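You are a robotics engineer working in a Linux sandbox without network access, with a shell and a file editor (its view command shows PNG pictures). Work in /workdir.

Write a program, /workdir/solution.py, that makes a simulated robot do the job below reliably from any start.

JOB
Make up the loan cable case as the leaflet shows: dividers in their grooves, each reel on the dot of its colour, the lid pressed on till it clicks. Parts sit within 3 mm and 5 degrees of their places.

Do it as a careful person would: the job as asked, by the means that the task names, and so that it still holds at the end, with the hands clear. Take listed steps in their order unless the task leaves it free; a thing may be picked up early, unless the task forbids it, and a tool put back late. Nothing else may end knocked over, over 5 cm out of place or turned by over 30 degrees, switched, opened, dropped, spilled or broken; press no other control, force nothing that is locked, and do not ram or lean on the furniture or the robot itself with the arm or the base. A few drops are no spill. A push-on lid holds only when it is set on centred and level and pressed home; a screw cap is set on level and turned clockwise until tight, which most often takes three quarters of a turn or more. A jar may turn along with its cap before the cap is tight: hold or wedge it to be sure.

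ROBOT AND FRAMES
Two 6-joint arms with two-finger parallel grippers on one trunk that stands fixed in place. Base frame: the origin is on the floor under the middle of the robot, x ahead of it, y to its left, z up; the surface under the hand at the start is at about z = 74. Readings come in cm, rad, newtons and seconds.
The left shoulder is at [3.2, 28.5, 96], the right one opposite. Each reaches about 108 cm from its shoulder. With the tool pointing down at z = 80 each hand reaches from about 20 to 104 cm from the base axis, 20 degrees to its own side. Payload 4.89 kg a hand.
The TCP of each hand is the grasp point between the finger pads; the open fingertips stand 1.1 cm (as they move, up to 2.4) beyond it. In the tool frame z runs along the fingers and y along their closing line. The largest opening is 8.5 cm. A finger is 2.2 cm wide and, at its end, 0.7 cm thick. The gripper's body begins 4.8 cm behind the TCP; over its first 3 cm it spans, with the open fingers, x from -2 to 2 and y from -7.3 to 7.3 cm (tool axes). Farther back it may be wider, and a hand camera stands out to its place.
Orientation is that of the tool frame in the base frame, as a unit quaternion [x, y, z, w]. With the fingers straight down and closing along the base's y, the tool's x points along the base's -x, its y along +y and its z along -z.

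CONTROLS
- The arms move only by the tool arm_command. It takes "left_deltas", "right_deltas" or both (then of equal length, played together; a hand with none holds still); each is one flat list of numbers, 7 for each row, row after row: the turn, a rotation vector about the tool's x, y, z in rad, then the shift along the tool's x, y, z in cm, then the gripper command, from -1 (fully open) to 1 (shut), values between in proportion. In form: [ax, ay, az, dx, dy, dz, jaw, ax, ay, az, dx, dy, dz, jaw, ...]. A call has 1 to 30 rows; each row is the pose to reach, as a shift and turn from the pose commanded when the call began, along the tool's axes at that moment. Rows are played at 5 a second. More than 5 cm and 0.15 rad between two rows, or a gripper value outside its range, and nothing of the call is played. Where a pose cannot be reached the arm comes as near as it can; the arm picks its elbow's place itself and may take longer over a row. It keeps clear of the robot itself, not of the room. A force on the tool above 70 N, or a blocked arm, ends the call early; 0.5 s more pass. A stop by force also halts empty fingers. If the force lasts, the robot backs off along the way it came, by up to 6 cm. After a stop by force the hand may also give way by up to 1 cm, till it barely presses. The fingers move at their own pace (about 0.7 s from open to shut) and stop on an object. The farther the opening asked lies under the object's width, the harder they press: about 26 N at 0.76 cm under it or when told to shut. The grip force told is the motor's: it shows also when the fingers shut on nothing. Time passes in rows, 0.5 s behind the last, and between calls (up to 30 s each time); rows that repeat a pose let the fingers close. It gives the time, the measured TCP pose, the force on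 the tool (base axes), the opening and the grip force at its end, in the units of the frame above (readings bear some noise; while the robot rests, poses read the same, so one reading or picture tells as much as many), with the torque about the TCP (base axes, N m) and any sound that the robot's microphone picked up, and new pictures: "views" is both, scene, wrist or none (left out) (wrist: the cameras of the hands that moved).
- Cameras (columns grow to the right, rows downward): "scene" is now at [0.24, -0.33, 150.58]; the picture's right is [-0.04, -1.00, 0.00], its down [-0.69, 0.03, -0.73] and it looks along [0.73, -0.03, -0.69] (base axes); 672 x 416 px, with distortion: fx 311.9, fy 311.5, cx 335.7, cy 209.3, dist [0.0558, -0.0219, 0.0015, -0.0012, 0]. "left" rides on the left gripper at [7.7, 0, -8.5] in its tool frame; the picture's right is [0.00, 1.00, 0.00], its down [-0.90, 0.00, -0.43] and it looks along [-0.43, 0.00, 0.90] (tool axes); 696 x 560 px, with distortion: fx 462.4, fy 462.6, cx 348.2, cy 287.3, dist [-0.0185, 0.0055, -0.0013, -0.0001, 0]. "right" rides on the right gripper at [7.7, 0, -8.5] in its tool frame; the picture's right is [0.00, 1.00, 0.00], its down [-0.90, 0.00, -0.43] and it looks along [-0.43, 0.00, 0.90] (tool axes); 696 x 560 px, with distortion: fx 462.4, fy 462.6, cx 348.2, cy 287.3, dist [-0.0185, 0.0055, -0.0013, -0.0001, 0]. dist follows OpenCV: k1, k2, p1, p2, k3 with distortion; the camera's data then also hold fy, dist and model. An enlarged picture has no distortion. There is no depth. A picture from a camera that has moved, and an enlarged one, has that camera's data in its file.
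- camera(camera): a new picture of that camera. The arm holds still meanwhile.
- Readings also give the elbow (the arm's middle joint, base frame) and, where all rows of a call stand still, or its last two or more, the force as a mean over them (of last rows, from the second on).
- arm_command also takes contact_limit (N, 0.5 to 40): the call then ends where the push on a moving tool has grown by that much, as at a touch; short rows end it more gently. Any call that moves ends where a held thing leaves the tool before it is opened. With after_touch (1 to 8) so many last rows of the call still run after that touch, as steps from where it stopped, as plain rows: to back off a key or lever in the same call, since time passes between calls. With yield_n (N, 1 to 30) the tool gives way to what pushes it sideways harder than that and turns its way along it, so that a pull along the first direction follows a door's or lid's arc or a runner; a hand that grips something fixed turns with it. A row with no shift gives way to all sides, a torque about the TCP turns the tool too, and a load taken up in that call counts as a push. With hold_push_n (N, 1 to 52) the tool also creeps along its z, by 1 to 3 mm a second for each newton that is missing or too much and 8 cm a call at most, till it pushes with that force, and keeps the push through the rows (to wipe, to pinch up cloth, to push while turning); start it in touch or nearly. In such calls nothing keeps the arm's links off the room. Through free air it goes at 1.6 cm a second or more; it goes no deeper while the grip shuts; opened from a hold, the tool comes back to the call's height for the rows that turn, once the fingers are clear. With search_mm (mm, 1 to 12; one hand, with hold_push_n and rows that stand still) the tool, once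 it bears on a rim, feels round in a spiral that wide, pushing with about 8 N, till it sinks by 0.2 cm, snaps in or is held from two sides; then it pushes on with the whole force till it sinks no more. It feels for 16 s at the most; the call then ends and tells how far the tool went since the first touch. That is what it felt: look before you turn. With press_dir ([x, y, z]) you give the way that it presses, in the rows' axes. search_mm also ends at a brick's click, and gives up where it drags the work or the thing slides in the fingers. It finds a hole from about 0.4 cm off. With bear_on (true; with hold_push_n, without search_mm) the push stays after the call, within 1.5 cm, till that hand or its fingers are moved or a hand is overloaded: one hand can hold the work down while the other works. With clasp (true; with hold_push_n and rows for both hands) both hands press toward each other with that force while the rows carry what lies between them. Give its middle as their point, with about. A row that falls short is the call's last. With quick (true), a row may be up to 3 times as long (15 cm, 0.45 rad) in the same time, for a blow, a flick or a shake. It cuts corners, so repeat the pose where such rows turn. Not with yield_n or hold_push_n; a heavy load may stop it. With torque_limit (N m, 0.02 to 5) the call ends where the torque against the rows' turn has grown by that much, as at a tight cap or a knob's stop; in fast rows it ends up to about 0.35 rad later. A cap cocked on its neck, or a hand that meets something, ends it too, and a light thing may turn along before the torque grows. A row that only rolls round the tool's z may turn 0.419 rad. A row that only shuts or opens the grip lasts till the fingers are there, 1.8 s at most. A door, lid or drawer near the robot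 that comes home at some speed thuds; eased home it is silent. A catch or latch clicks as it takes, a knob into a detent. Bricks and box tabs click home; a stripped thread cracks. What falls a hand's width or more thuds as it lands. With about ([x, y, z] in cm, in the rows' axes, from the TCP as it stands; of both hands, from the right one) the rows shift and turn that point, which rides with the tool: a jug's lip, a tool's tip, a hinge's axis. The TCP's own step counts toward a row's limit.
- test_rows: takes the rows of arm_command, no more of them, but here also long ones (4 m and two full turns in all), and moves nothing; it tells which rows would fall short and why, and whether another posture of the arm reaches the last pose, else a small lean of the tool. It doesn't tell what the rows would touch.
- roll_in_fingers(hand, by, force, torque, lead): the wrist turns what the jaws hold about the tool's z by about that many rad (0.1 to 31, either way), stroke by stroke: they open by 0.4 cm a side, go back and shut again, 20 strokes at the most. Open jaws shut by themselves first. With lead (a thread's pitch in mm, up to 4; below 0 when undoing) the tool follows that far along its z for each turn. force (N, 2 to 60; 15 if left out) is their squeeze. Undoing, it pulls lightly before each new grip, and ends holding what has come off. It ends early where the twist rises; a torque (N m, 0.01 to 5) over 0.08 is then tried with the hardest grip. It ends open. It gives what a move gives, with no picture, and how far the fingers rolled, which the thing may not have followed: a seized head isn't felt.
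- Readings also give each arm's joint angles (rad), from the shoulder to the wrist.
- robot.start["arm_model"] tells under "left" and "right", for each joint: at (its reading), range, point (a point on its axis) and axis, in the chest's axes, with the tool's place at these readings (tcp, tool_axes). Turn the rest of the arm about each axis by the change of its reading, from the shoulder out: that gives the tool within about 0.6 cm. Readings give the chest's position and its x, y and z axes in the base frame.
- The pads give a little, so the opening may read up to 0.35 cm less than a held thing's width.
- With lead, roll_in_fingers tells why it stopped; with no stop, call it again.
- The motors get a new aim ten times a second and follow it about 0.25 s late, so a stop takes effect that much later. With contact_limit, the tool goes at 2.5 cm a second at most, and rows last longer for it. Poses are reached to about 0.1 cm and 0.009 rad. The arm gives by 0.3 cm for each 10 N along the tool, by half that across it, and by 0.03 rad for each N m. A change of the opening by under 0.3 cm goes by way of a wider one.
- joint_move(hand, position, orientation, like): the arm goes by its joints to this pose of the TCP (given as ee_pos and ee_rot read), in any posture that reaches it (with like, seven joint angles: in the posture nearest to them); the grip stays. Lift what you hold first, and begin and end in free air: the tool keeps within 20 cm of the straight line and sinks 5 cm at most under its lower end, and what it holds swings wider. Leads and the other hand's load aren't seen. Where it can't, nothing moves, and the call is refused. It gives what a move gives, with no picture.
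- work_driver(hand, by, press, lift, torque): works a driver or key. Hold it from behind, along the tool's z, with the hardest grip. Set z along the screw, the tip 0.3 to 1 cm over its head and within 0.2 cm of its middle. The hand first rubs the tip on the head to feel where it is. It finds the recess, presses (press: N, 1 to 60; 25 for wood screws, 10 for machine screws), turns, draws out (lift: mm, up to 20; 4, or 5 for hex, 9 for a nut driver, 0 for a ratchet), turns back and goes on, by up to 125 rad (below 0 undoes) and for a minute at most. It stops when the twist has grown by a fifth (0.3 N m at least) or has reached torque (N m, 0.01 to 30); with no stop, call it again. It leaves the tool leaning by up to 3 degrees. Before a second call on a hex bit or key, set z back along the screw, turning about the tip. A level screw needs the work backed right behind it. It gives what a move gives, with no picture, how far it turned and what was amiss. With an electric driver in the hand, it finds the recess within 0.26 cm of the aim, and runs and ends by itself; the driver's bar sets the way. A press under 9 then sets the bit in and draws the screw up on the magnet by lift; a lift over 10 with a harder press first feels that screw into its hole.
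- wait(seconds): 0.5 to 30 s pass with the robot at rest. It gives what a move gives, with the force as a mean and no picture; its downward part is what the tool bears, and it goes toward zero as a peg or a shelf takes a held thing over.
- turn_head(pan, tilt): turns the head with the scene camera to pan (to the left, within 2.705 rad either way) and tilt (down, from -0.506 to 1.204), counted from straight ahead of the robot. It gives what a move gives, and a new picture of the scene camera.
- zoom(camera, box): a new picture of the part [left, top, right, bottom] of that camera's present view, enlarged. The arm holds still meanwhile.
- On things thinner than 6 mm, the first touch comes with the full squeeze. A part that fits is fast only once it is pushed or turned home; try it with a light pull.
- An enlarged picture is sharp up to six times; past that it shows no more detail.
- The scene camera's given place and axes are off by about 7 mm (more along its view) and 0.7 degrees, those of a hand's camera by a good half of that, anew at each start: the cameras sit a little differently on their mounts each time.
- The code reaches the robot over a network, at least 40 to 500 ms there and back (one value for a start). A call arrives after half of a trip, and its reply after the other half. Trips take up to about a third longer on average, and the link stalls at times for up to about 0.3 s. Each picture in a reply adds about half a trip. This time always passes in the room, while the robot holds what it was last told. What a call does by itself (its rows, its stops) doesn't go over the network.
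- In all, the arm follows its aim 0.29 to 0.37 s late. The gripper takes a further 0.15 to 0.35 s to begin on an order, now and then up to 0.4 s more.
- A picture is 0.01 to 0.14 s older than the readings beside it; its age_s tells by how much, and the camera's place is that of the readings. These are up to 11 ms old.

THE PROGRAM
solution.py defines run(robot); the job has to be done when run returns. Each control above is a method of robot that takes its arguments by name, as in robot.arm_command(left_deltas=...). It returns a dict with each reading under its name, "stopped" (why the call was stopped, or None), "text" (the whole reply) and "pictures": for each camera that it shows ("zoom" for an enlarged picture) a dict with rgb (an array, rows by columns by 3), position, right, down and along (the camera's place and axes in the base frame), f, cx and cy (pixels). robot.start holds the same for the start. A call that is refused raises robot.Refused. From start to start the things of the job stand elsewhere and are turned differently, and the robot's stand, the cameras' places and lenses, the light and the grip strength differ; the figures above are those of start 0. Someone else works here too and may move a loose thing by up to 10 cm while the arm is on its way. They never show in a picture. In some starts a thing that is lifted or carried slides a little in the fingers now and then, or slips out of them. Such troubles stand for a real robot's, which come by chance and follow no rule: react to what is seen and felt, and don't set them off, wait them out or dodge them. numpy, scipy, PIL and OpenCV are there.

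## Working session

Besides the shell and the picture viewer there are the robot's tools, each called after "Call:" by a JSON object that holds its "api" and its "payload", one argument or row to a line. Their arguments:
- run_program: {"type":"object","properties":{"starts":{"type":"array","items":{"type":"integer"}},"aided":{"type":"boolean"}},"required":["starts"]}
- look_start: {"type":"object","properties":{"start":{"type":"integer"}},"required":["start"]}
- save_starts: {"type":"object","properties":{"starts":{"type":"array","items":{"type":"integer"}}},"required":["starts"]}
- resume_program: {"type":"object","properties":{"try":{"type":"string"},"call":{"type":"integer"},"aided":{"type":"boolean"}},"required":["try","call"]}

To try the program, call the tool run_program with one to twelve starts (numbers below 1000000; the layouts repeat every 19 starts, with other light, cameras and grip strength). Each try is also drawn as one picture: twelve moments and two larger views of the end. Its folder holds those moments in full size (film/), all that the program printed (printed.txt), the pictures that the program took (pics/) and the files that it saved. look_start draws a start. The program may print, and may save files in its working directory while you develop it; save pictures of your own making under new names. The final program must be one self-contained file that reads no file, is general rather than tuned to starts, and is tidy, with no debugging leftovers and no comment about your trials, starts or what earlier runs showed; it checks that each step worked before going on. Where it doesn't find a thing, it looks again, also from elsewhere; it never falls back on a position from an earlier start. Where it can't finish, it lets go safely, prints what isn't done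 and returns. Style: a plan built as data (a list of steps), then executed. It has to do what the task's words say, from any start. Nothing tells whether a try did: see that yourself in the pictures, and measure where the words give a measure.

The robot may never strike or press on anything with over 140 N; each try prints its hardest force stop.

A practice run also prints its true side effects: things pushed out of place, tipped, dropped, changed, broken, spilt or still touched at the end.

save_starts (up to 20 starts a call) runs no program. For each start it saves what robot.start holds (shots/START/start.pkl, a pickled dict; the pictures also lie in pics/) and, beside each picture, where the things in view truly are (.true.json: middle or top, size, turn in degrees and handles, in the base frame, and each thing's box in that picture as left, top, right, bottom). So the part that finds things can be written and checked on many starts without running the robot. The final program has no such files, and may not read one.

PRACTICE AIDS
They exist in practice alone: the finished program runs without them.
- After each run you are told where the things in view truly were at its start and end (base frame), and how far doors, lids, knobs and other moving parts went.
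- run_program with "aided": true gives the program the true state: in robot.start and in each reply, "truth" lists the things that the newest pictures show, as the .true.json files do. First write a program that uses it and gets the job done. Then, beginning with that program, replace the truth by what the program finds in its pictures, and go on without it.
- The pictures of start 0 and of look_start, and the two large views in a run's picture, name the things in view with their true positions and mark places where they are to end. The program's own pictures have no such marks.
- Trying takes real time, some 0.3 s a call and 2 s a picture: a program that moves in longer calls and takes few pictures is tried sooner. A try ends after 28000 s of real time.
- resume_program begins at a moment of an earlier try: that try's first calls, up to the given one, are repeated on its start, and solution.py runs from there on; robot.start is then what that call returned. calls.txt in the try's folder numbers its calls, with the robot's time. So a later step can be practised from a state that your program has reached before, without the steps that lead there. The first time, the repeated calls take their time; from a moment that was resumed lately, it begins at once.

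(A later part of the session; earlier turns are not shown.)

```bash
        arm.slide(withdrawn(arm.aim, 8))
        self.park(arm)

    def carry_on(self, arm):
        """Take the load one stage nearer to its seat."""
        part = arm.load
        seat = self.seat_for(arm, part, arm.grasp)
        if seat is not None:
            self.bring_down(arm, seat)
            if part.kind is LID_KIND:
                self.press_home(arm)
            return self.release(arm, self.case)
        rest = self.rest_for(arm, part, arm.grasp)
        if rest is not None:
            return self.put_down(arm, rest)
        meeting = self.meeting_for(arm, part, arm.grasp)
        if meeting is None:
            raise Unfinished(f"the {part.name} cannot be brought to its seat")
        self.pass_over(arm, *meeting)

    def recover(self):
        """After a mishap, note what has slipped out and draw empty hands up."""
        self.look()
        for arm in self.arms:
            try:
                if arm.load:
                    self.check_grip(arm)
            except Mishap:
                arm.load.ride(None)
                arm.load = None
                arm.slide(moved(arm.aim, 4 * Z))

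    def fit_in(self, name):
        """Bring a part from wherever it is into its seat, and see that it is there."""
        part, mishaps = self.parts[name], 0
        for _ in range(30):
            try:
                holder = next((arm for arm in self.arms if arm.load), None)
                if holder:
                    self.carry_on(holder)
                    continue
                self.find(part)
                if self.seated(part) and (part.kind is not LID_KIND or self.closed):
                    return part.ride(self.case)
                self.pick(part)
            except (Mishap, self.robot.Refused) as mishap:
                print(f"Trying again: {mishap}.")
                mishaps += 1
                if mishaps > 10:
                    break
                self.recover()
        raise Unfinished(f"the {name} could not be fitted")

    def check_contents(self):
        """Look into the case before it is closed, and put right whatever has left its seat."""
        views = self.look_at(self.case.middle, 27)
        self.locate(self.case, views)
        for part in self.parts.values():
            if part.kind is not LID_KIND and not (self.locate(part, views) and self.seated(part)):
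                self.fit_in(part.name)

    def stand_clear(self):
        """Set down whatever is still held and take both hands away."""
        for arm in self.arms:
            if arm.load:
                spot = next(self.free_spots(arm, arm.load))
                self.put_down(arm, pose(spot + (0, 0, arm.load.pose[2, 3] - arm.load.heights().min()),
                                        arm.load.pose[:3, :3]))
        for arm in self.arms:
            self.park(arm)

    closed = False


# ---------------------------------------------------------------- the plan

Step = namedtuple("Step", "words action arguments")

PLAN = [
    Step("find the case and the parts", Job.survey, ()),
    *(Step(f"put the {name} into its grooves", Job.fit_in, (name,))
      for name in ("long divider", "first short divider", "second short divider")),
    *(Step(f"put the {colour} reel on its dot", Job.fit_in, (f"{colour} reel",)) for colour in DOTS),
    Step("check the contents", Job.check_contents, ()),
    Step("press the lid on till it clicks", Job.fit_in, ("lid",)),
]


def run(robot):
    job, remaining = Job(robot), list(PLAN)
    try:
        while remaining:
            remaining[0].action(job, *remaining[0].arguments)
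            print(f"Done: {remaining.pop(0).words}.")
    except (Unfinished, Mishap, robot.Refused) as reason:
        print(f"Stopping: {reason}.")
    job.stand_clear()
    for step in remaining:
        print(f"Not done: {step.words}.")
EOF
sed -i 's/^from itertools import product/from itertools import islice, product/' a_core.py
cat > z_dev.py <<'EOF'


# ======================= development harness =======================
import pickle as _pickle, time as _time, traceback as _tb, builtins as _bi
np.set_printoptions(precision=2, suppress=True, linewidth=220)
_out = open('out.txt', 'w')
_S = dict(time=0, truth=[], calls=0, pics=0, dumps=0, job=None, last=None)
def _log(*a): _bi.print('%6.1f' % _S['time'], *a, file=_out, flush=True)
def print(*a):
    _log('>>', *a)
    if not str(a[0]).startswith('Done'): _bi.print('%.0f' % _S['time'], *a)
def _truth(thing):
    key = {'case': 'loan cable case', 'stand': 'divider stand', 'lid': 'clear case lid'}.get(thing.name, thing.name.replace(' reel', ' cable reel').replace('first ', '').replace('second ', ''))
    ts = [t for t in _S['truth'] if t['name'] == key]
    if not ts: return ''
    t = min(ts, key=lambda t: norm(thing.middle - t['centre']))
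    yaw = wrap(bearing(thing.pose[:, 0]) - t['yaw'])
    if 'reel' not in key: yaw = wrap(2 * yaw) / 2
    return 'err %s yaw %.1f tilt %.1f/%s' % (thing.middle - t['centre'], yaw, angle(thing.pose[:3, 2], Z), t['tilt'])
def NOTE(tag, *a):
    if tag == 'measure':
        _log('  measure', a[0].name, 'sup %.2f n %d share %.2f bal %.1f' % a[1:], a[0].middle, _truth(a[0]))
    elif tag == 'play':
        arm = a[0]; e = inv(arm.aim) @ arm.hand.pose; y, l = yaw_and_lean(arm.hand.pose)
        _log('    play', arm.side[0], a[1], a[2] or '', arm.hand.pose[:3, 3], 'yaw %.0f' % y, np.degrees(l[:2]).round(0), 'e', arm.hand.pose[:3, 3] - arm.aim[:3, 3], '%.1f' % gap(e, SAME)[1], 'w', arm.width, 'F', arm.force, (a[3] or '')[:75], [l[:200] for l in arm.text.split('\n') if 'heard' in l or 'reach' in l or 'clear' in l and 'truth' not in l] or '')
    elif tag == 'stage':
        _log('  STAGE', a[0].name, a[1], a[2][:3, 3], np.degrees(rotvec(a[2])))
    else:
        _log(' ', tag, *[x.name if isinstance(x, Thing) else x for x in a])
def _dump(tag, members, views, others):
    if _S['dumps'] >= 12: return
    def th(t): return dict(name=t.name, pose=t.pose if t.known else None, upright=t.upright, pieces=[tuple(p) for p in t.shape.pieces] if t.name == 'hand' else None)
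    d = dict(members=[th(t) for t in members], others=[th(t) for t in others], truth=_S['truth'],
             views=[dict(rgb=v.rgb.astype(np.uint8), f=v.focal[0], fy=v.focal[1], cx=v.middle[0], cy=v.middle[1], dist=v.lens, carrier=v.carrier, pose=v.pose, balance=v.balance, hands=[th(h) for h in v.hands]) for v in views])
    name = 'dump%02d.pkl' % _S['dumps']; _S['dumps'] += 1
    _pickle.dump(d, open(name, 'wb')); _log('  DUMP', name, tag, members[0].name)
_locate, _measure_load, _pick = Scene.locate, Job.measure_load, Job.pick
def _locate2(self, thing, views):
    was = thing.known
    ok = _locate(self, thing, views)
    _log('  LOCATE', thing.name, ok, _truth(thing) if ok else '')
    if not ok and was: _dump('locate', self.group(thing)[0], views, self.group(thing)[1])
    return ok
def _measure_load2(self, arm, views):
    ok = _measure_load(self, arm, views)
    if not ok: _dump('load', self.group(arm.load)[0], views, self.group(arm.load)[1])
    return ok
Scene.locate, Job.measure_load = _locate2, _measure_load2
class _Spy:
    def __init__(self, robot): self._r = robot; self.start = robot.start; self.Refused = robot.Refused
    def __getattr__(self, name):
        def call(**k):
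            k = _inject(name, k)
            try: r = getattr(self._r, name)(**k)
            except self.Refused as e: _log('REFUSED', name, e); raise
            _S['calls'] += 1; _S['pics'] += name == 'camera'; _S['time'] = r.get('time', _S['time'])
            if name == 'camera' and 'truth' in r:
                names = {t['name'] for t in r['truth']}
                _S['truth'] = [t for t in _S['truth'] if t['name'] not in names] + r['truth']
            return r
        return call
def _inject(name, k): return k
_run = run
def run(robot):
    t0 = _time.process_time()
    try: _run(_Spy(robot))
    except Exception: _log(_tb.format_exc()); _bi.print(_tb.format_exc()[-900:])
    _bi.print('END t=%.0f calls=%d pics=%d cpu=%.0f' % (_S['time'], _S['calls'], _S['pics'], _time.process_time() - t0))
EOF
cat > build.sh <<'EOF'
#!/bin/bash
# build.sh dev [extra]  |  build.sh final
cd /workdir/dev
if [ "$1" = final ]; then cat a_core.py b_arm.py c_job.py | grep -v '# DEV$' > ../solution.py
else cat a_core.py b_arm.py c_job.py z_dev.py $2 > ../solution.py; fi
python -c "import ast;ast.parse(open('/workdir/solution.py').read())" && wc -l ../solution.py
EOF
chmod +x build.sh; ./build.sh dev
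cat > t_g.py <<'EOF'
from tl import *
G=load('a_core','b_arm','c_job'); globals().update(G)
# check grasp geometry: lowest fingertip corner and position of the hub axis between the pads
for p in (0,16,-16,32):
    g=grasp(SAME,(0,0,1.85),30,p,1.6,1.6,0); pts=apply(g.tool,hand_shape(1.6).skin); print(p,pts[:,2].min(),apply(inv(g.tool),np.array([[0,0,1.85],[0,0,2.9]])))
class R:
    Refused=Exception
for s in range(19):
    R.start=pickle.load(open(f'/workdir/shots/{s}/start.pkl','rb'))
    T={}
    for c in ('scene','left','right'):
        import glob
        for f in glob.glob(f'/workdir/shots/{s}/pics/*{c}.true.json'):
            d=json.load(open(f)); d=d if isinstance(d,list) else d.get('things',d)
            for t in d: T[t['name']]=t
    job=Job(R); P=lambda n: moved(turn(Z,T[n]['yaw']),(*T[n]['centre'][:2],74))
    try:
        job.case.pose=P('loan cable case'); job.stand.pose=P('divider stand'); job.parts['lid'].pose=P('clear case lid')
        for c in DOTS: job.parts[c+' reel'].pose=P(c+' cable reel')
    except KeyError as e: print(s,'missing',e); continue
    o=[]; t0=time.time()
    for part in job.parts.values():
        arm,g=job.choose_grasp(part); seat=job.seat_for(arm,part,g); y,l=yaw_and_lean(part.pose@g.entry)
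        o.append('%s%s%4.0f/%3.0f%s'%(part.name[0],arm.side[0].upper(),y,np.degrees(l[1]),'*' if seat is None else ' '))
        part.pose=job.goals(part)[0]; part.ride(job.case)
    print('%2d'%s,*o,'%.1fs'%(time.time()-t0))
EOF
python t_g.py
```

```text
1484 ../solution.py
0 1.85 [[-0.    0.    2.38]
 [-0.    0.    1.33]]
16 1.85 [[-0.53 -0.    2.55]
 [-0.24 -0.    1.54]]
-16 1.85 [[0.53 0.   2.55]
 [0.24 0.   1.54]]
32 1.8499999999999996 [[-0.74  0.    2.61]
 [-0.18  0.    1.72]]
 0 lL -65/ -0  fL -65/ -0  sL -65/ -0  wR  10/  0  gR  10/ -8  yR  -5/-16  rR  -7/  0  oR   3/ -8  bR  -2/ -0  lL -11/ -0  0.2s
 1 lL  80/ -0  fL  80/ -0  sL  80/ -0  wR -12/ -0  gR  10/ -8  yR  -4/-16  rR   2/ -0  oR   2/ -0  bR   1/  0  lL  -0/ -8  0.2s
 2 lL  68/  0  fL  68/  0  sL  68/  0  wR   7/  0  gR   7/  0  yR  -3/ -8  rR  -2/ -0  oR   3/ -0  bR  -0/-16  lL  -2/ -0  0.2s
 3 lL -91/  0  fL -91/  0  sL -91/  0  wR   9/ -0  gR   6/ -0  yR   3/ -8  rR  -8/  0  oR   8/  0  bR  -4/  0  lL -37/  0  0.2s
 4 lL  78/  0  fL  78/  0  sL  78/  0  wR   7/ -0  gR  11/ -0  yR  -1/ -8  rR  -9/ -0  oR   6/ -0  bR   3/ -0  lL  10/ -8  0.2s
 5 lL -84/  0  fL -84/  0  sL -84/  0  wR   6/  8  gR   9/ -8  yR  -2/ -8  rR  -7/  0  oR   7/ -8  bR  -3/  0  lL -11/ -0  0.2s
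 6 lL -64/  0  fL -64/  0  sL -64/  0  wR   5/  0  gR -20/  8  yR   9/-16  rR  -2/ -0  oR  -0/  0  bR  -5/-16  lL  -4/ -8  0.1s
 7 lL  82/  0  fL  82/  0  sL  82/  0  wR  13/ -0  gR   4/  0  yR  -7/ -8  rR   4/ -0  oR   7/  0  bR  -0/  0  lL  -5/  0  0.2s
 8 lL  87/ -0  fL  87/ -0  sL  87/ -0  wR   8/ -0  gR  10/ -0  yR  -5/ -8  rR  -3/  0  oR   6/ -0  bR   7/-24  lL  -6/  0  0.2s
 9 lL  66/  0  fL  66/  0  sL  66/  0  wR  11/ -0  gR   4/ -0  yR  -8/  0  rR  -3/  0  oR   4/  0  bR  -1/ -8  lL  -5/  0  0.2s
10 lL  70/  0  fL  70/  0  sL  70/  0  wR   3/  0  gR   7/  0  yR  -9/ -0  rR   2/ -0  oR  14/-16  bR   1/ -8  lL  20/  0  0.2s
11 lL -74/  0  fL -74/  0  sL -74/  0  wR   6/  0  gR -15/  8  yR  -9/-24  rR  -4/  0  oR   3/  0  bR -32/-16  lL   5/ -0  0.2s
12 lL  70/  0  fL  70/  0  sL  70/  0  wR   0/  0  gR   3/ -0  yR   2/-16  rR  -2/ -0  oR   0/ -8  bR -25/ -8  lL  11/ -0  0.2s
13 lL  72/  0  fL  72/  0  sL  72/  0  wR   8/ -0  gR   2/ -0  yR  -1/ -8  rR   1/  0  oR   1/  0  bR   1/  0  lL  -6/  0  0.2s
14 lL -72/  0  fL -72/  0  sL -72/  0  wR   5/  8  gR  20/ -8  yR -10/-16  rR  -4/  0  oR   7/ -0  bR  -3/  0  lL   7/ -8  0.2s
15 lL  80/ -0  fL  80/ -0  sL  80/ -0  wR   6/  0  gR   2/ -0  yR  -7/ -8  rR  -8/  0  oR   9/ -8  bR  -6/  0  lL  -2/ -0  0.2s
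16 lL -83/  0  fL -83/  0  sL -83/  0  wR   6/ -0  gR  10/ -8  yR -14/-16  rR   2/ -0  oR   5/-24  bR -23/ -8  lL  -0/  0  0.2s
17 lL -77/ -0  fL -77/ -0  sL -77/ -0  wR   4/ -0  gR  10/ -0  yR  -2/ -8  rR  -3/ -0  oR  10/ -8  bR -16/-24  lL   7/  0  0.2s
18 lL -93/ -0  fL -93/ -0  sL -93/ -0  wR   6/ -0  gR   7/  0  yR  -9/ -0  rR  -4/  0  oR   5/ -0  bR  -3/ -0  lL  19/-16  0.2s
```

Call:
{"api": "run_program", "payload": {
  "starts": [5],
  "aided": true
}}

```text
start 5: the program ran to its end; ended at 449 s after 259 calls; force stops 0; side effects: none; picture: runs/008_start5/film.png
truly, at the start (base frame, cm): loan cable case middle [83.9, -0.5, 75.8], turned -64.0 degrees; yellow cable reel middle [70.9, -31.2, 75.4], turned -142.0 degrees; green cable reel middle [81.8, -18.3, 75.4], turned -61.0 degrees; white cable reel middle [68.7, -19.6, 75.4], turned 66.0 degrees; blue cable reel middle [95.5, -33.2, 75.4], turned 127.0 degrees; orange cable reel middle [96.5, -17.6, 75.4], turned -93.0 degrees; red cable reel middle [83.9, -32.6, 75.4], turned -47.0 degrees; long divider middle [76.5, 24.7, 76.5], turned -84.0 degrees; short divider middle [67.5, 23.8, 76.5], turned -84.0 degrees; short divider middle [72.0, 24.2, 76.5], turned -84.0 degrees; clear case lid middle [90.1, 25.9, 75.3], turned -101.0 degrees; divider stand middle [72.0, 24.2, 75.0], turned -84.0 degrees
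truly, at the end (base frame, cm): loan cable case middle [83.8, -0.5, 75.8], turned -64.0 degrees; yellow cable reel middle [70.9, -31.2, 75.4], turned -142.0 degrees; green cable reel middle [81.8, -18.3, 75.4], turned -61.0 degrees; white cable reel middle [68.7, -19.6, 75.4], turned 66.0 degrees; blue cable reel middle [95.5, -33.2, 75.4], turned 127.0 degrees; orange cable reel middle [96.5, -17.6, 75.4], turned -93.0 degrees; red cable reel middle [83.9, -32.6, 75.4], turned -47.0 degrees; long divider middle [83.8, -0.6, 75.7], turned -64.0 degrees; short divider middle [67.5, 23.8, 76.5], turned -84.0 degrees; short divider middle [75.0, 39.0, 75.3], turned -155.0 degrees; clear case lid middle [90.1, 25.9, 75.3], turned -101.0 degrees; divider stand middle [72.0, 24.2, 75.0], turned -84.0 degrees
267 Trying again: the case is no longer where it was.
288 Trying again: the case is no longer where it was.
296 Trying again: the case is no longer where it was.
317 Trying again: the case is no longer where it was.
324 Trying again: the case is no longer where it was.
331 Trying again: the case is no longer where it was.
338 Trying again: the case is no longer where it was.
359 Trying again: the case is no longer where it was.
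380 Trying again: the case is no longer where it was.
401 Trying again: the case is no longer where it was.
423 Trying again: the case is no longer where it was.
423 Stopping: the first short divider could not be fitted.
449 Not done: put the first short divider into its grooves.
449 Not done: put the second short divider into its grooves.
449 Not done: put the white reel on its dot.
449 Not done: put the green reel on its dot.
449 Not done: put the yellow reel on its dot.
449 Not done: put the red reel on its dot.
449 Not done: put the orange reel on its dot.
449 Not done: put the blue reel on its dot.
449 Not done: check the contents.
449 Not done: press the lid on till it clicks.
END t=449 calls=259 pics=76 cpu=29
```

```bash
cd /workdir && cut -c1-190 runs/008_start5/out.txt | grep -v "play" | head -120
```

```text
  26.6   calibrate left 0.04259544070087233 [0.04 0.14 0.2 ]
  51.5   calibrate left 0.9853896103896104 [-0.08  0.19  0.2 ]
  63.0   measure stand sup 0.81 n 1122 share 0.67 bal 63.4 [71.95 24.25 75.  ] err [-0.05  0.05  0.  ] yaw 0.2 tilt 0.0/0
  63.0   LOCATE stand False 
  63.0   measure white reel sup 0.00 n 0 share 0.63 bal 6.6 [59.27 24.17 78.79] err [-9.43 43.77  3.39] yaw 6.5 tilt 152.1/0
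  63.0   measure white reel sup 0.00 n 0 share 0.96 bal 14.6 [57.85 22.56 79.64] err [-10.85  42.16   4.24] yaw 130.5 tilt 153.4/0
  63.0   measure white reel sup 0.00 n 0 share 0.72 bal 11.5 [56.84 23.33 74.97] err [-11.86  42.93  -0.43] yaw -19.5 tilt 145.5/0
  63.0   measure white reel sup 0.16 n 9 share 0.83 bal 15.1 [58.12 21.97 77.8 ] err [-10.58  41.57   2.4 ] yaw -139.4 tilt 150.0/0
  63.0   LOCATE white reel False 
  63.0   LOCATE green reel False 
  63.0   LOCATE yellow reel False 
  63.0   LOCATE red reel False 
  63.0   measure orange reel sup 0.74 n 37 share 0.65 bal 2.4 [95.27 -8.87 79.87] err [-1.23  8.73  4.47] yaw -64.1 tilt 144.7/0
  63.0   measure orange reel sup 0.59 n 37 share 0.52 bal 0.4 [ 93.61 -11.23  79.97] err [-2.89  6.37  4.57] yaw 95.6 tilt 165.5/0
  63.0   measure orange reel sup 0.91 n 69 share 0.70 bal 5.7 [ 95.44 -14.86  77.52] err [-1.06  2.74  2.12] yaw 22.8 tilt 17.3/0
  63.0   measure orange reel sup 1.00 n 81 share 0.69 bal 5.6 [ 96.43 -17.5   75.57] err [-0.07  0.1   0.17] yaw 2.3 tilt 2.5/0
  63.0   LOCATE orange reel True err [-1.06  2.74  2.12] yaw 22.8 tilt 17.3/0
  63.0   LOCATE blue reel False 
  63.0   measure lid sup 0.95 n 1218 share 0.96 bal 38.4 [90.05 25.9  75.37] err [-0.05 -0.    0.07] yaw -0.2 tilt 0.7/0
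  63.0   measure lid sup 0.95 n 1219 share 0.96 bal 38.4 [90.05 25.9  75.37] err [-0.05 -0.    0.07] yaw -0.2 tilt 0.7/0
  63.0   LOCATE lid True err [-0.05 -0.    0.07] yaw -0.2 tilt 0.7/0
  95.2   calibrate right 0.9983766233766234 [-0.12  0.05 -0.83]
 106.7   measure stand sup 0.00 n 0 share 0.17 bal -0.2 [69.44 24.35 75.  ] err [-2.56  0.15  0.  ] yaw -75.2 tilt 0.0/0
 106.7   measure stand sup 0.00 n 0 share 0.21 bal 0.0 [66.93 23.69 75.  ] err [-5.07 -0.51  0.  ] yaw -75.7 tilt 0.0/0
 106.7   measure stand sup 0.00 n 0 share 0.17 bal 0.2 [66.66 24.16 75.  ] err [-5.34 -0.04 -0.  ] yaw 17.6 tilt 0.0/0
 106.7   LOCATE stand False 
 106.7   measure white reel sup 0.74 n 324 share 0.79 bal 25.5 [ 68.65 -19.65  75.45] err [-0.05 -0.05  0.05] yaw 175.9 tilt 2.1/0
 106.7   measure white reel sup 0.73 n 322 share 0.79 bal 24.9 [ 68.66 -19.65  75.46] err [-0.04 -0.05  0.06] yaw 174.7 tilt 2.0/0
 106.7   LOCATE white reel True err [-0.05 -0.05  0.05] yaw 175.9 tilt 2.1/0
 106.7   measure green reel sup 0.95 n 384 share 0.90 bal 33.4 [ 81.8  -18.24  75.39] err [-0.    0.06 -0.01] yaw 0.1 tilt 4.2/0
 106.7   measure green reel sup 0.95 n 391 share 0.90 bal 33.1 [ 81.8  -18.25  75.38] err [ 0.    0.05 -0.02] yaw 2.1 tilt 4.5/0
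 106.7   measure green reel sup 0.85 n 401 share 0.87 bal 30.0 [ 81.85 -18.28  75.11] err [ 0.05  0.02 -0.29] yaw 4.1 tilt 9.9/0
 106.7   measure green reel sup 0.96 n 390 share 0.90 bal 33.2 [ 81.8  -18.23  75.35] err [ 0.    0.07 -0.05] yaw 0.2 tilt 1.0/0
 106.7   LOCATE green reel True err [ 0.    0.07 -0.05] yaw 0.2 tilt 1.0/0
 106.7   measure yellow reel sup 0.94 n 414 share 0.78 bal 24.4 [ 70.89 -31.3   75.41] err [-0.01 -0.1   0.01] yaw 0.7 tilt 1.6/0
 106.7   measure yellow reel sup 0.94 n 412 share 0.78 bal 24.4 [ 70.89 -31.31  75.4 ] err [-0.01 -0.11  0.  ] yaw 0.6 tilt 1.9/0
 106.7   measure yellow reel sup 0.93 n 418 share 0.78 bal 24.7 [ 70.89 -31.3   75.39] err [-0.01 -0.1  -0.01] yaw 0.8 tilt 2.5/0
 106.7   measure yellow reel sup 0.94 n 416 share 0.78 bal 25.1 [ 70.89 -31.3   75.41] err [-0.01 -0.1   0.01] yaw 0.7 tilt 1.5/0
 106.7   LOCATE yellow reel True err [-0.01 -0.1   0.01] yaw 0.7 tilt 1.5/0
 106.7   measure red reel sup 0.93 n 404 share 0.90 bal 33.9 [ 83.93 -32.67  75.45] err [ 0.03 -0.07  0.05] yaw 2.1 tilt 4.0/0
 106.7   measure red reel sup 0.93 n 403 share 0.91 bal 34.9 [ 83.94 -32.67  75.43] err [ 0.04 -0.07  0.03] yaw 2.0 tilt 3.5/0
 106.7   LOCATE red reel True err [ 0.04 -0.07  0.03] yaw 2.0 tilt 3.5/0
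 106.7   measure blue reel sup 0.85 n 334 share 0.90 bal 33.8 [ 95.56 -33.25  75.47] err [ 0.06 -0.05  0.07] yaw -0.5 tilt 0.9/0
 106.7   measure blue reel sup 0.85 n 332 share 0.90 bal 33.9 [ 95.56 -33.25  75.47] err [ 0.06 -0.05  0.07] yaw 0.2 tilt 0.4/0
 106.7   measure blue reel sup 0.48 n 180 share 0.75 bal 21.5 [ 95.35 -33.38  74.9 ] err [-0.15 -0.18 -0.5 ] yaw 7.4 tilt 44.5/0
 106.7   LOCATE blue reel True err [ 0.06 -0.05  0.07] yaw 0.2 tilt 0.4/0
 129.3   measure stand sup 0.92 n 596 share 0.93 bal 115.7 [71.97 24.3  75.  ] err [-0.03  0.1   0.  ] yaw 0.4 tilt 0.0/0
 129.3   LOCATE stand True err [-0.03  0.1   0.  ] yaw 0.4 tilt 0.0/0
 142.1   measure stand sup 0.92 n 1030 share 0.92 bal 154.9 [72.02 24.26 75.  ] err [0.02 0.06 0.  ] yaw 0.3 tilt 0.0/0
 142.1   LOCATE stand True err [0.02 0.06 0.  ] yaw 0.3 tilt 0.0/0
 142.1 >> Done: find the case and the parts.
 153.3   measure stand sup 0.81 n 985 share 0.77 bal 97.2 [72.   24.27 75.  ] err [-0.    0.07  0.  ] yaw 0.2 tilt 0.0/0
 153.3   LOCATE stand True err [-0.    0.07  0.  ] yaw 0.2 tilt 0.0/0
 153.3   measure long divider sup 0.97 n 263 share 0.87 bal 22.0 [76.5  24.75 76.55] err [0.   0.05 0.05] yaw 0.2 tilt 1.2/0
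 153.3   LOCATE long divider True err [0.   0.05 0.05] yaw 0.2 tilt 1.2/0
 153.3   pick long divider left (np.float64(-83.76911511038487), array([-0.02,  0.  , -0.  ])) [-0.    0.    2.15] (0.3, 2.4, np.float64(1.7763568394002505e-15), False)
 160.6   measure long divider sup 0.99 n 156 share 0.99 bal 4.7 [76.46 25.   76.55] err [-0.04  0.3   0.05] yaw 0.2 tilt 1.2/0
 169.6   measure long divider sup 1.00 n 72 share 0.78 bal 2.1 [76.51 25.01 81.16] err [0.01 0.31 0.06] yaw 0.3 tilt 1.1/1
 177.8   measure case sup 0.97 n 710 share 0.93 bal 66.5 [83.88 -0.49 75.8 ] err [-0.02  0.01  0.  ] yaw -0.1 tilt 0.0/0
 177.8   LOCATE case True err [-0.02  0.01  0.  ] yaw -0.1 tilt 0.0/0
 177.8   measure long divider sup 0.94 n 257 share 0.93 bal 32.7 [83.97 -0.73 80.27] err [-0.03 -0.03  0.07] yaw 0.1 tilt 0.3/0
 181.0   settle [ 0.05 -0.03  0.03] [-0.04 -0.12  0.07]
 183.7   settle [-0.06  0.02 -0.03] [-0.09  0.45 -0.09]
 186.3   settle [-0.   -0.01  0.02] [ 0.06 -0.18 -0.09]
 189.3   measure case sup 0.98 n 691 share 0.91 bal 52.4 [83.89 -0.48 75.8 ] err [-0.01  0.02  0.  ] yaw -0.0 tilt 0.0/0
 189.3   LOCATE case True err [-0.01  0.02  0.  ] yaw -0.0 tilt 0.0/0
 189.3   measure long divider sup 0.92 n 253 share 0.96 bal 32.5 [83.88 -0.46 78.3 ] err [0.08 0.04 0.  ] yaw -0.1 tilt 0.3/0
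 189.3   STAGE long divider 2.6 [-0.03  0.01  0.  ] [ 0.1   0.31 -0.08]
 194.1   measure case sup 0.94 n 574 share 0.90 bal 48.9 [83.87 -0.53 75.8 ] err [-0.03 -0.03  0.  ] yaw -0.1 tilt 0.0/0
 194.1   LOCATE case True err [-0.03 -0.03  0.  ] yaw -0.1 tilt 0.0/0
 194.1   measure long divider sup 0.91 n 247 share 0.94 bal 29.0 [83.93 -0.48 75.71] err [0.03 0.02 0.01] yaw -0.1 tilt 0.3/0
 194.1   STAGE long divider 0 [-0.02  0.07  0.01] [0.12 0.27 0.07]
 212.4   measure case sup 0.98 n 1533 share 0.87 bal 107.0 [83.86 -0.5  75.8 ] err [-0.04  0.    0.  ] yaw -0.1 tilt 0.0/0
 212.4   LOCATE case True err [-0.04  0.    0.  ] yaw -0.1 tilt 0.0/0
 212.4   measure long divider sup 0.94 n 334 share 0.83 bal 20.2 [83.9  -0.51 75.81] err [ 0.   -0.01  0.11] yaw -0.2 tilt 2.2/0
 212.4   LOCATE long divider True err [ 0.   -0.01  0.11] yaw -0.2 tilt 2.2/0
 212.4 >> Done: put the long divider into its grooves.
 226.6   measure stand sup 0.87 n 802 share 0.92 bal 128.8 [72.01 24.26 75.  ] err [0.01 0.06 0.  ] yaw 0.3 tilt 0.0/0
 226.6   LOCATE stand True err [0.01 0.06 0.  ] yaw 0.3 tilt 0.0/0
 226.6   measure first short divider sup 0.95 n 151 share 0.83 bal 13.2 [72.04 24.25 76.44] err [ 0.04  0.05 -0.06] yaw 0.2 tilt 0.1/0
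 226.6   LOCATE first short divider True err [ 0.04  0.05 -0.06] yaw 0.2 tilt 0.1/0
 226.6   pick first short divider left (np.float64(-83.75154736753674), array([-0.,  0.,  0.])) [2.2  0.   2.15] (0.3, 2.4, np.float64(1.0999999999999979), False)
 233.8   measure first short divider sup 0.99 n 130 share 0.99 bal 3.5 [72.02 24.2  76.44] err [ 0.02 -0.   -0.06] yaw 0.3 tilt 0.1/0
 242.7   measure first short divider sup 0.99 n 77 share 0.80 bal 1.8 [72.04 24.26 81.02] err [ 0.04 -0.04 -0.08] yaw 0.4 tilt 0.2/0
 253.0   measure case sup 0.84 n 801 share 0.71 bal 44.2 [83.86 -0.51 75.8 ] err [-0.04 -0.01  0.  ] yaw -0.1 tilt 0.0/0
 253.0   LOCATE case True err [-0.04 -0.01  0.  ] yaw -0.1 tilt 0.0/0
 253.0   measure first short divider sup 0.92 n 178 share 0.89 bal 17.4 [85.37 -3.51 80.33] err [-0.03 -0.01  0.03] yaw -0.3 tilt 0.2/0
 256.2   settle [-0.05 -0.01 -0.02] [-0.15  0.06 -0.16]
 258.9   settle [ 0.03  0.   -0.04] [ 0.06 -0.36 -0.05]
 261.6   settle [ 0.   -0.02  0.09] [-0.04  0.09  0.07]
 264.3   settle [-0.03  0.   -0.  ] [-0.01 -0.02 -0.05]
 267.0   measure case sup 0.83 n 686 share 0.69 bal 35.0 [83.86 -0.53 75.8 ] err [-0.04 -0.03  0.  ] yaw -0.1 tilt 0.0/0
 267.0   measure case sup 0.83 n 687 share 0.69 bal 35.0 [83.86 -0.53 75.8 ] err [-0.04 -0.03  0.  ] yaw -0.1 tilt 0.0/0
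 267.0   LOCATE case False 
 267.0   DUMP dump00.pkl locate case
 267.0 >> Trying again: the case is no longer where it was.
 274.3   measure case sup 0.85 n 788 share 0.70 bal 42.1 [83.85 -0.5  75.8 ] err [-0.05 -0.    0.  ] yaw -0.1 tilt 0.0/0
 274.3   LOCATE case True err [-0.05 -0.    0.  ] yaw -0.1 tilt 0.0/0
 274.3   measure first short divider sup 0.93 n 176 share 0.90 bal 17.8 [85.33 -3.49 80.12] err [0.03 0.01 0.02] yaw -0.2 tilt 0.1/0
 277.5   settle [ 0.01 -0.03  0.03] [-0.26  0.01  0.05]
 280.2   settle [-0.02  0.03 -0.02] [ 0.15 -0.25  0.04]
 282.9   settle [-0.03 -0.03  0.02] [0.29 0.14 0.05]
 285.6   settle [ 0.04  0.04 -0.02] [-0.15  0.04 -0.29]
 288.3   measure case sup 0.83 n 691 share 0.68 bal 33.0 [83.83 -0.54 75.8 ] err [ 0.03 -0.04  0.  ] yaw -0.1 tilt 0.0/0
 288.3   measure case sup 0.83 n 691 share 0.68 bal 33.0 [83.83 -0.54 75.8 ] err [ 0.03 -0.04 -0.  ] yaw -0.1 tilt 0.0/0
 288.3   LOCATE case False 
 288.3   DUMP dump01.pkl locate case
 288.3 >> Trying again: the case is no longer where it was.
 295.7   measure case sup 0.87 n 802 share 0.70 bal 41.5 [83.8  -0.53 75.8 ] err [ 0.   -0.03  0.  ] yaw -0.1 tilt 0.0/0
 295.7   measure case sup 0.87 n 802 share 0.70 bal 41.5 [83.8  -0.53 75.8 ] err [ 0.   -0.03  0.  ] yaw -0.1 tilt 0.0/0
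 295.7   LOCATE case False 
 295.7   DUMP dump02.pkl locate case
 295.7 >> Trying again: the case is no longer where it was.
 302.6   measure case sup 0.86 n 804 share 0.72 bal 46.4 [83.83 -0.54 75.8 ] err [ 0.03 -0.04  0.  ] yaw -0.2 tilt 0.0/0
 302.6   LOCATE case True err [ 0.03 -0.04  0.  ] yaw -0.2 tilt 0.0/0
 302.6   measure first short divider sup 0.94 n 182 share 0.89 bal 17.6 [85.31 -3.55 80.23] err [ 0.01 -0.05  0.03] yaw 0.1 tilt 0.0/0
 305.8   settle [-0.02 -0.04  0.03] [-0.07  0.11  0.13]
 308.5   settle [-0.01  0.08 -0.  ] [ 0.06 -0.45 -0.21]
 311.2   settle [-0.05 -0.04 -0.01] [0.18 0.05 0.13]
 313.9   settle [ 0.02 -0.   -0.04] [-0.24 -0.16 -0.21]
```

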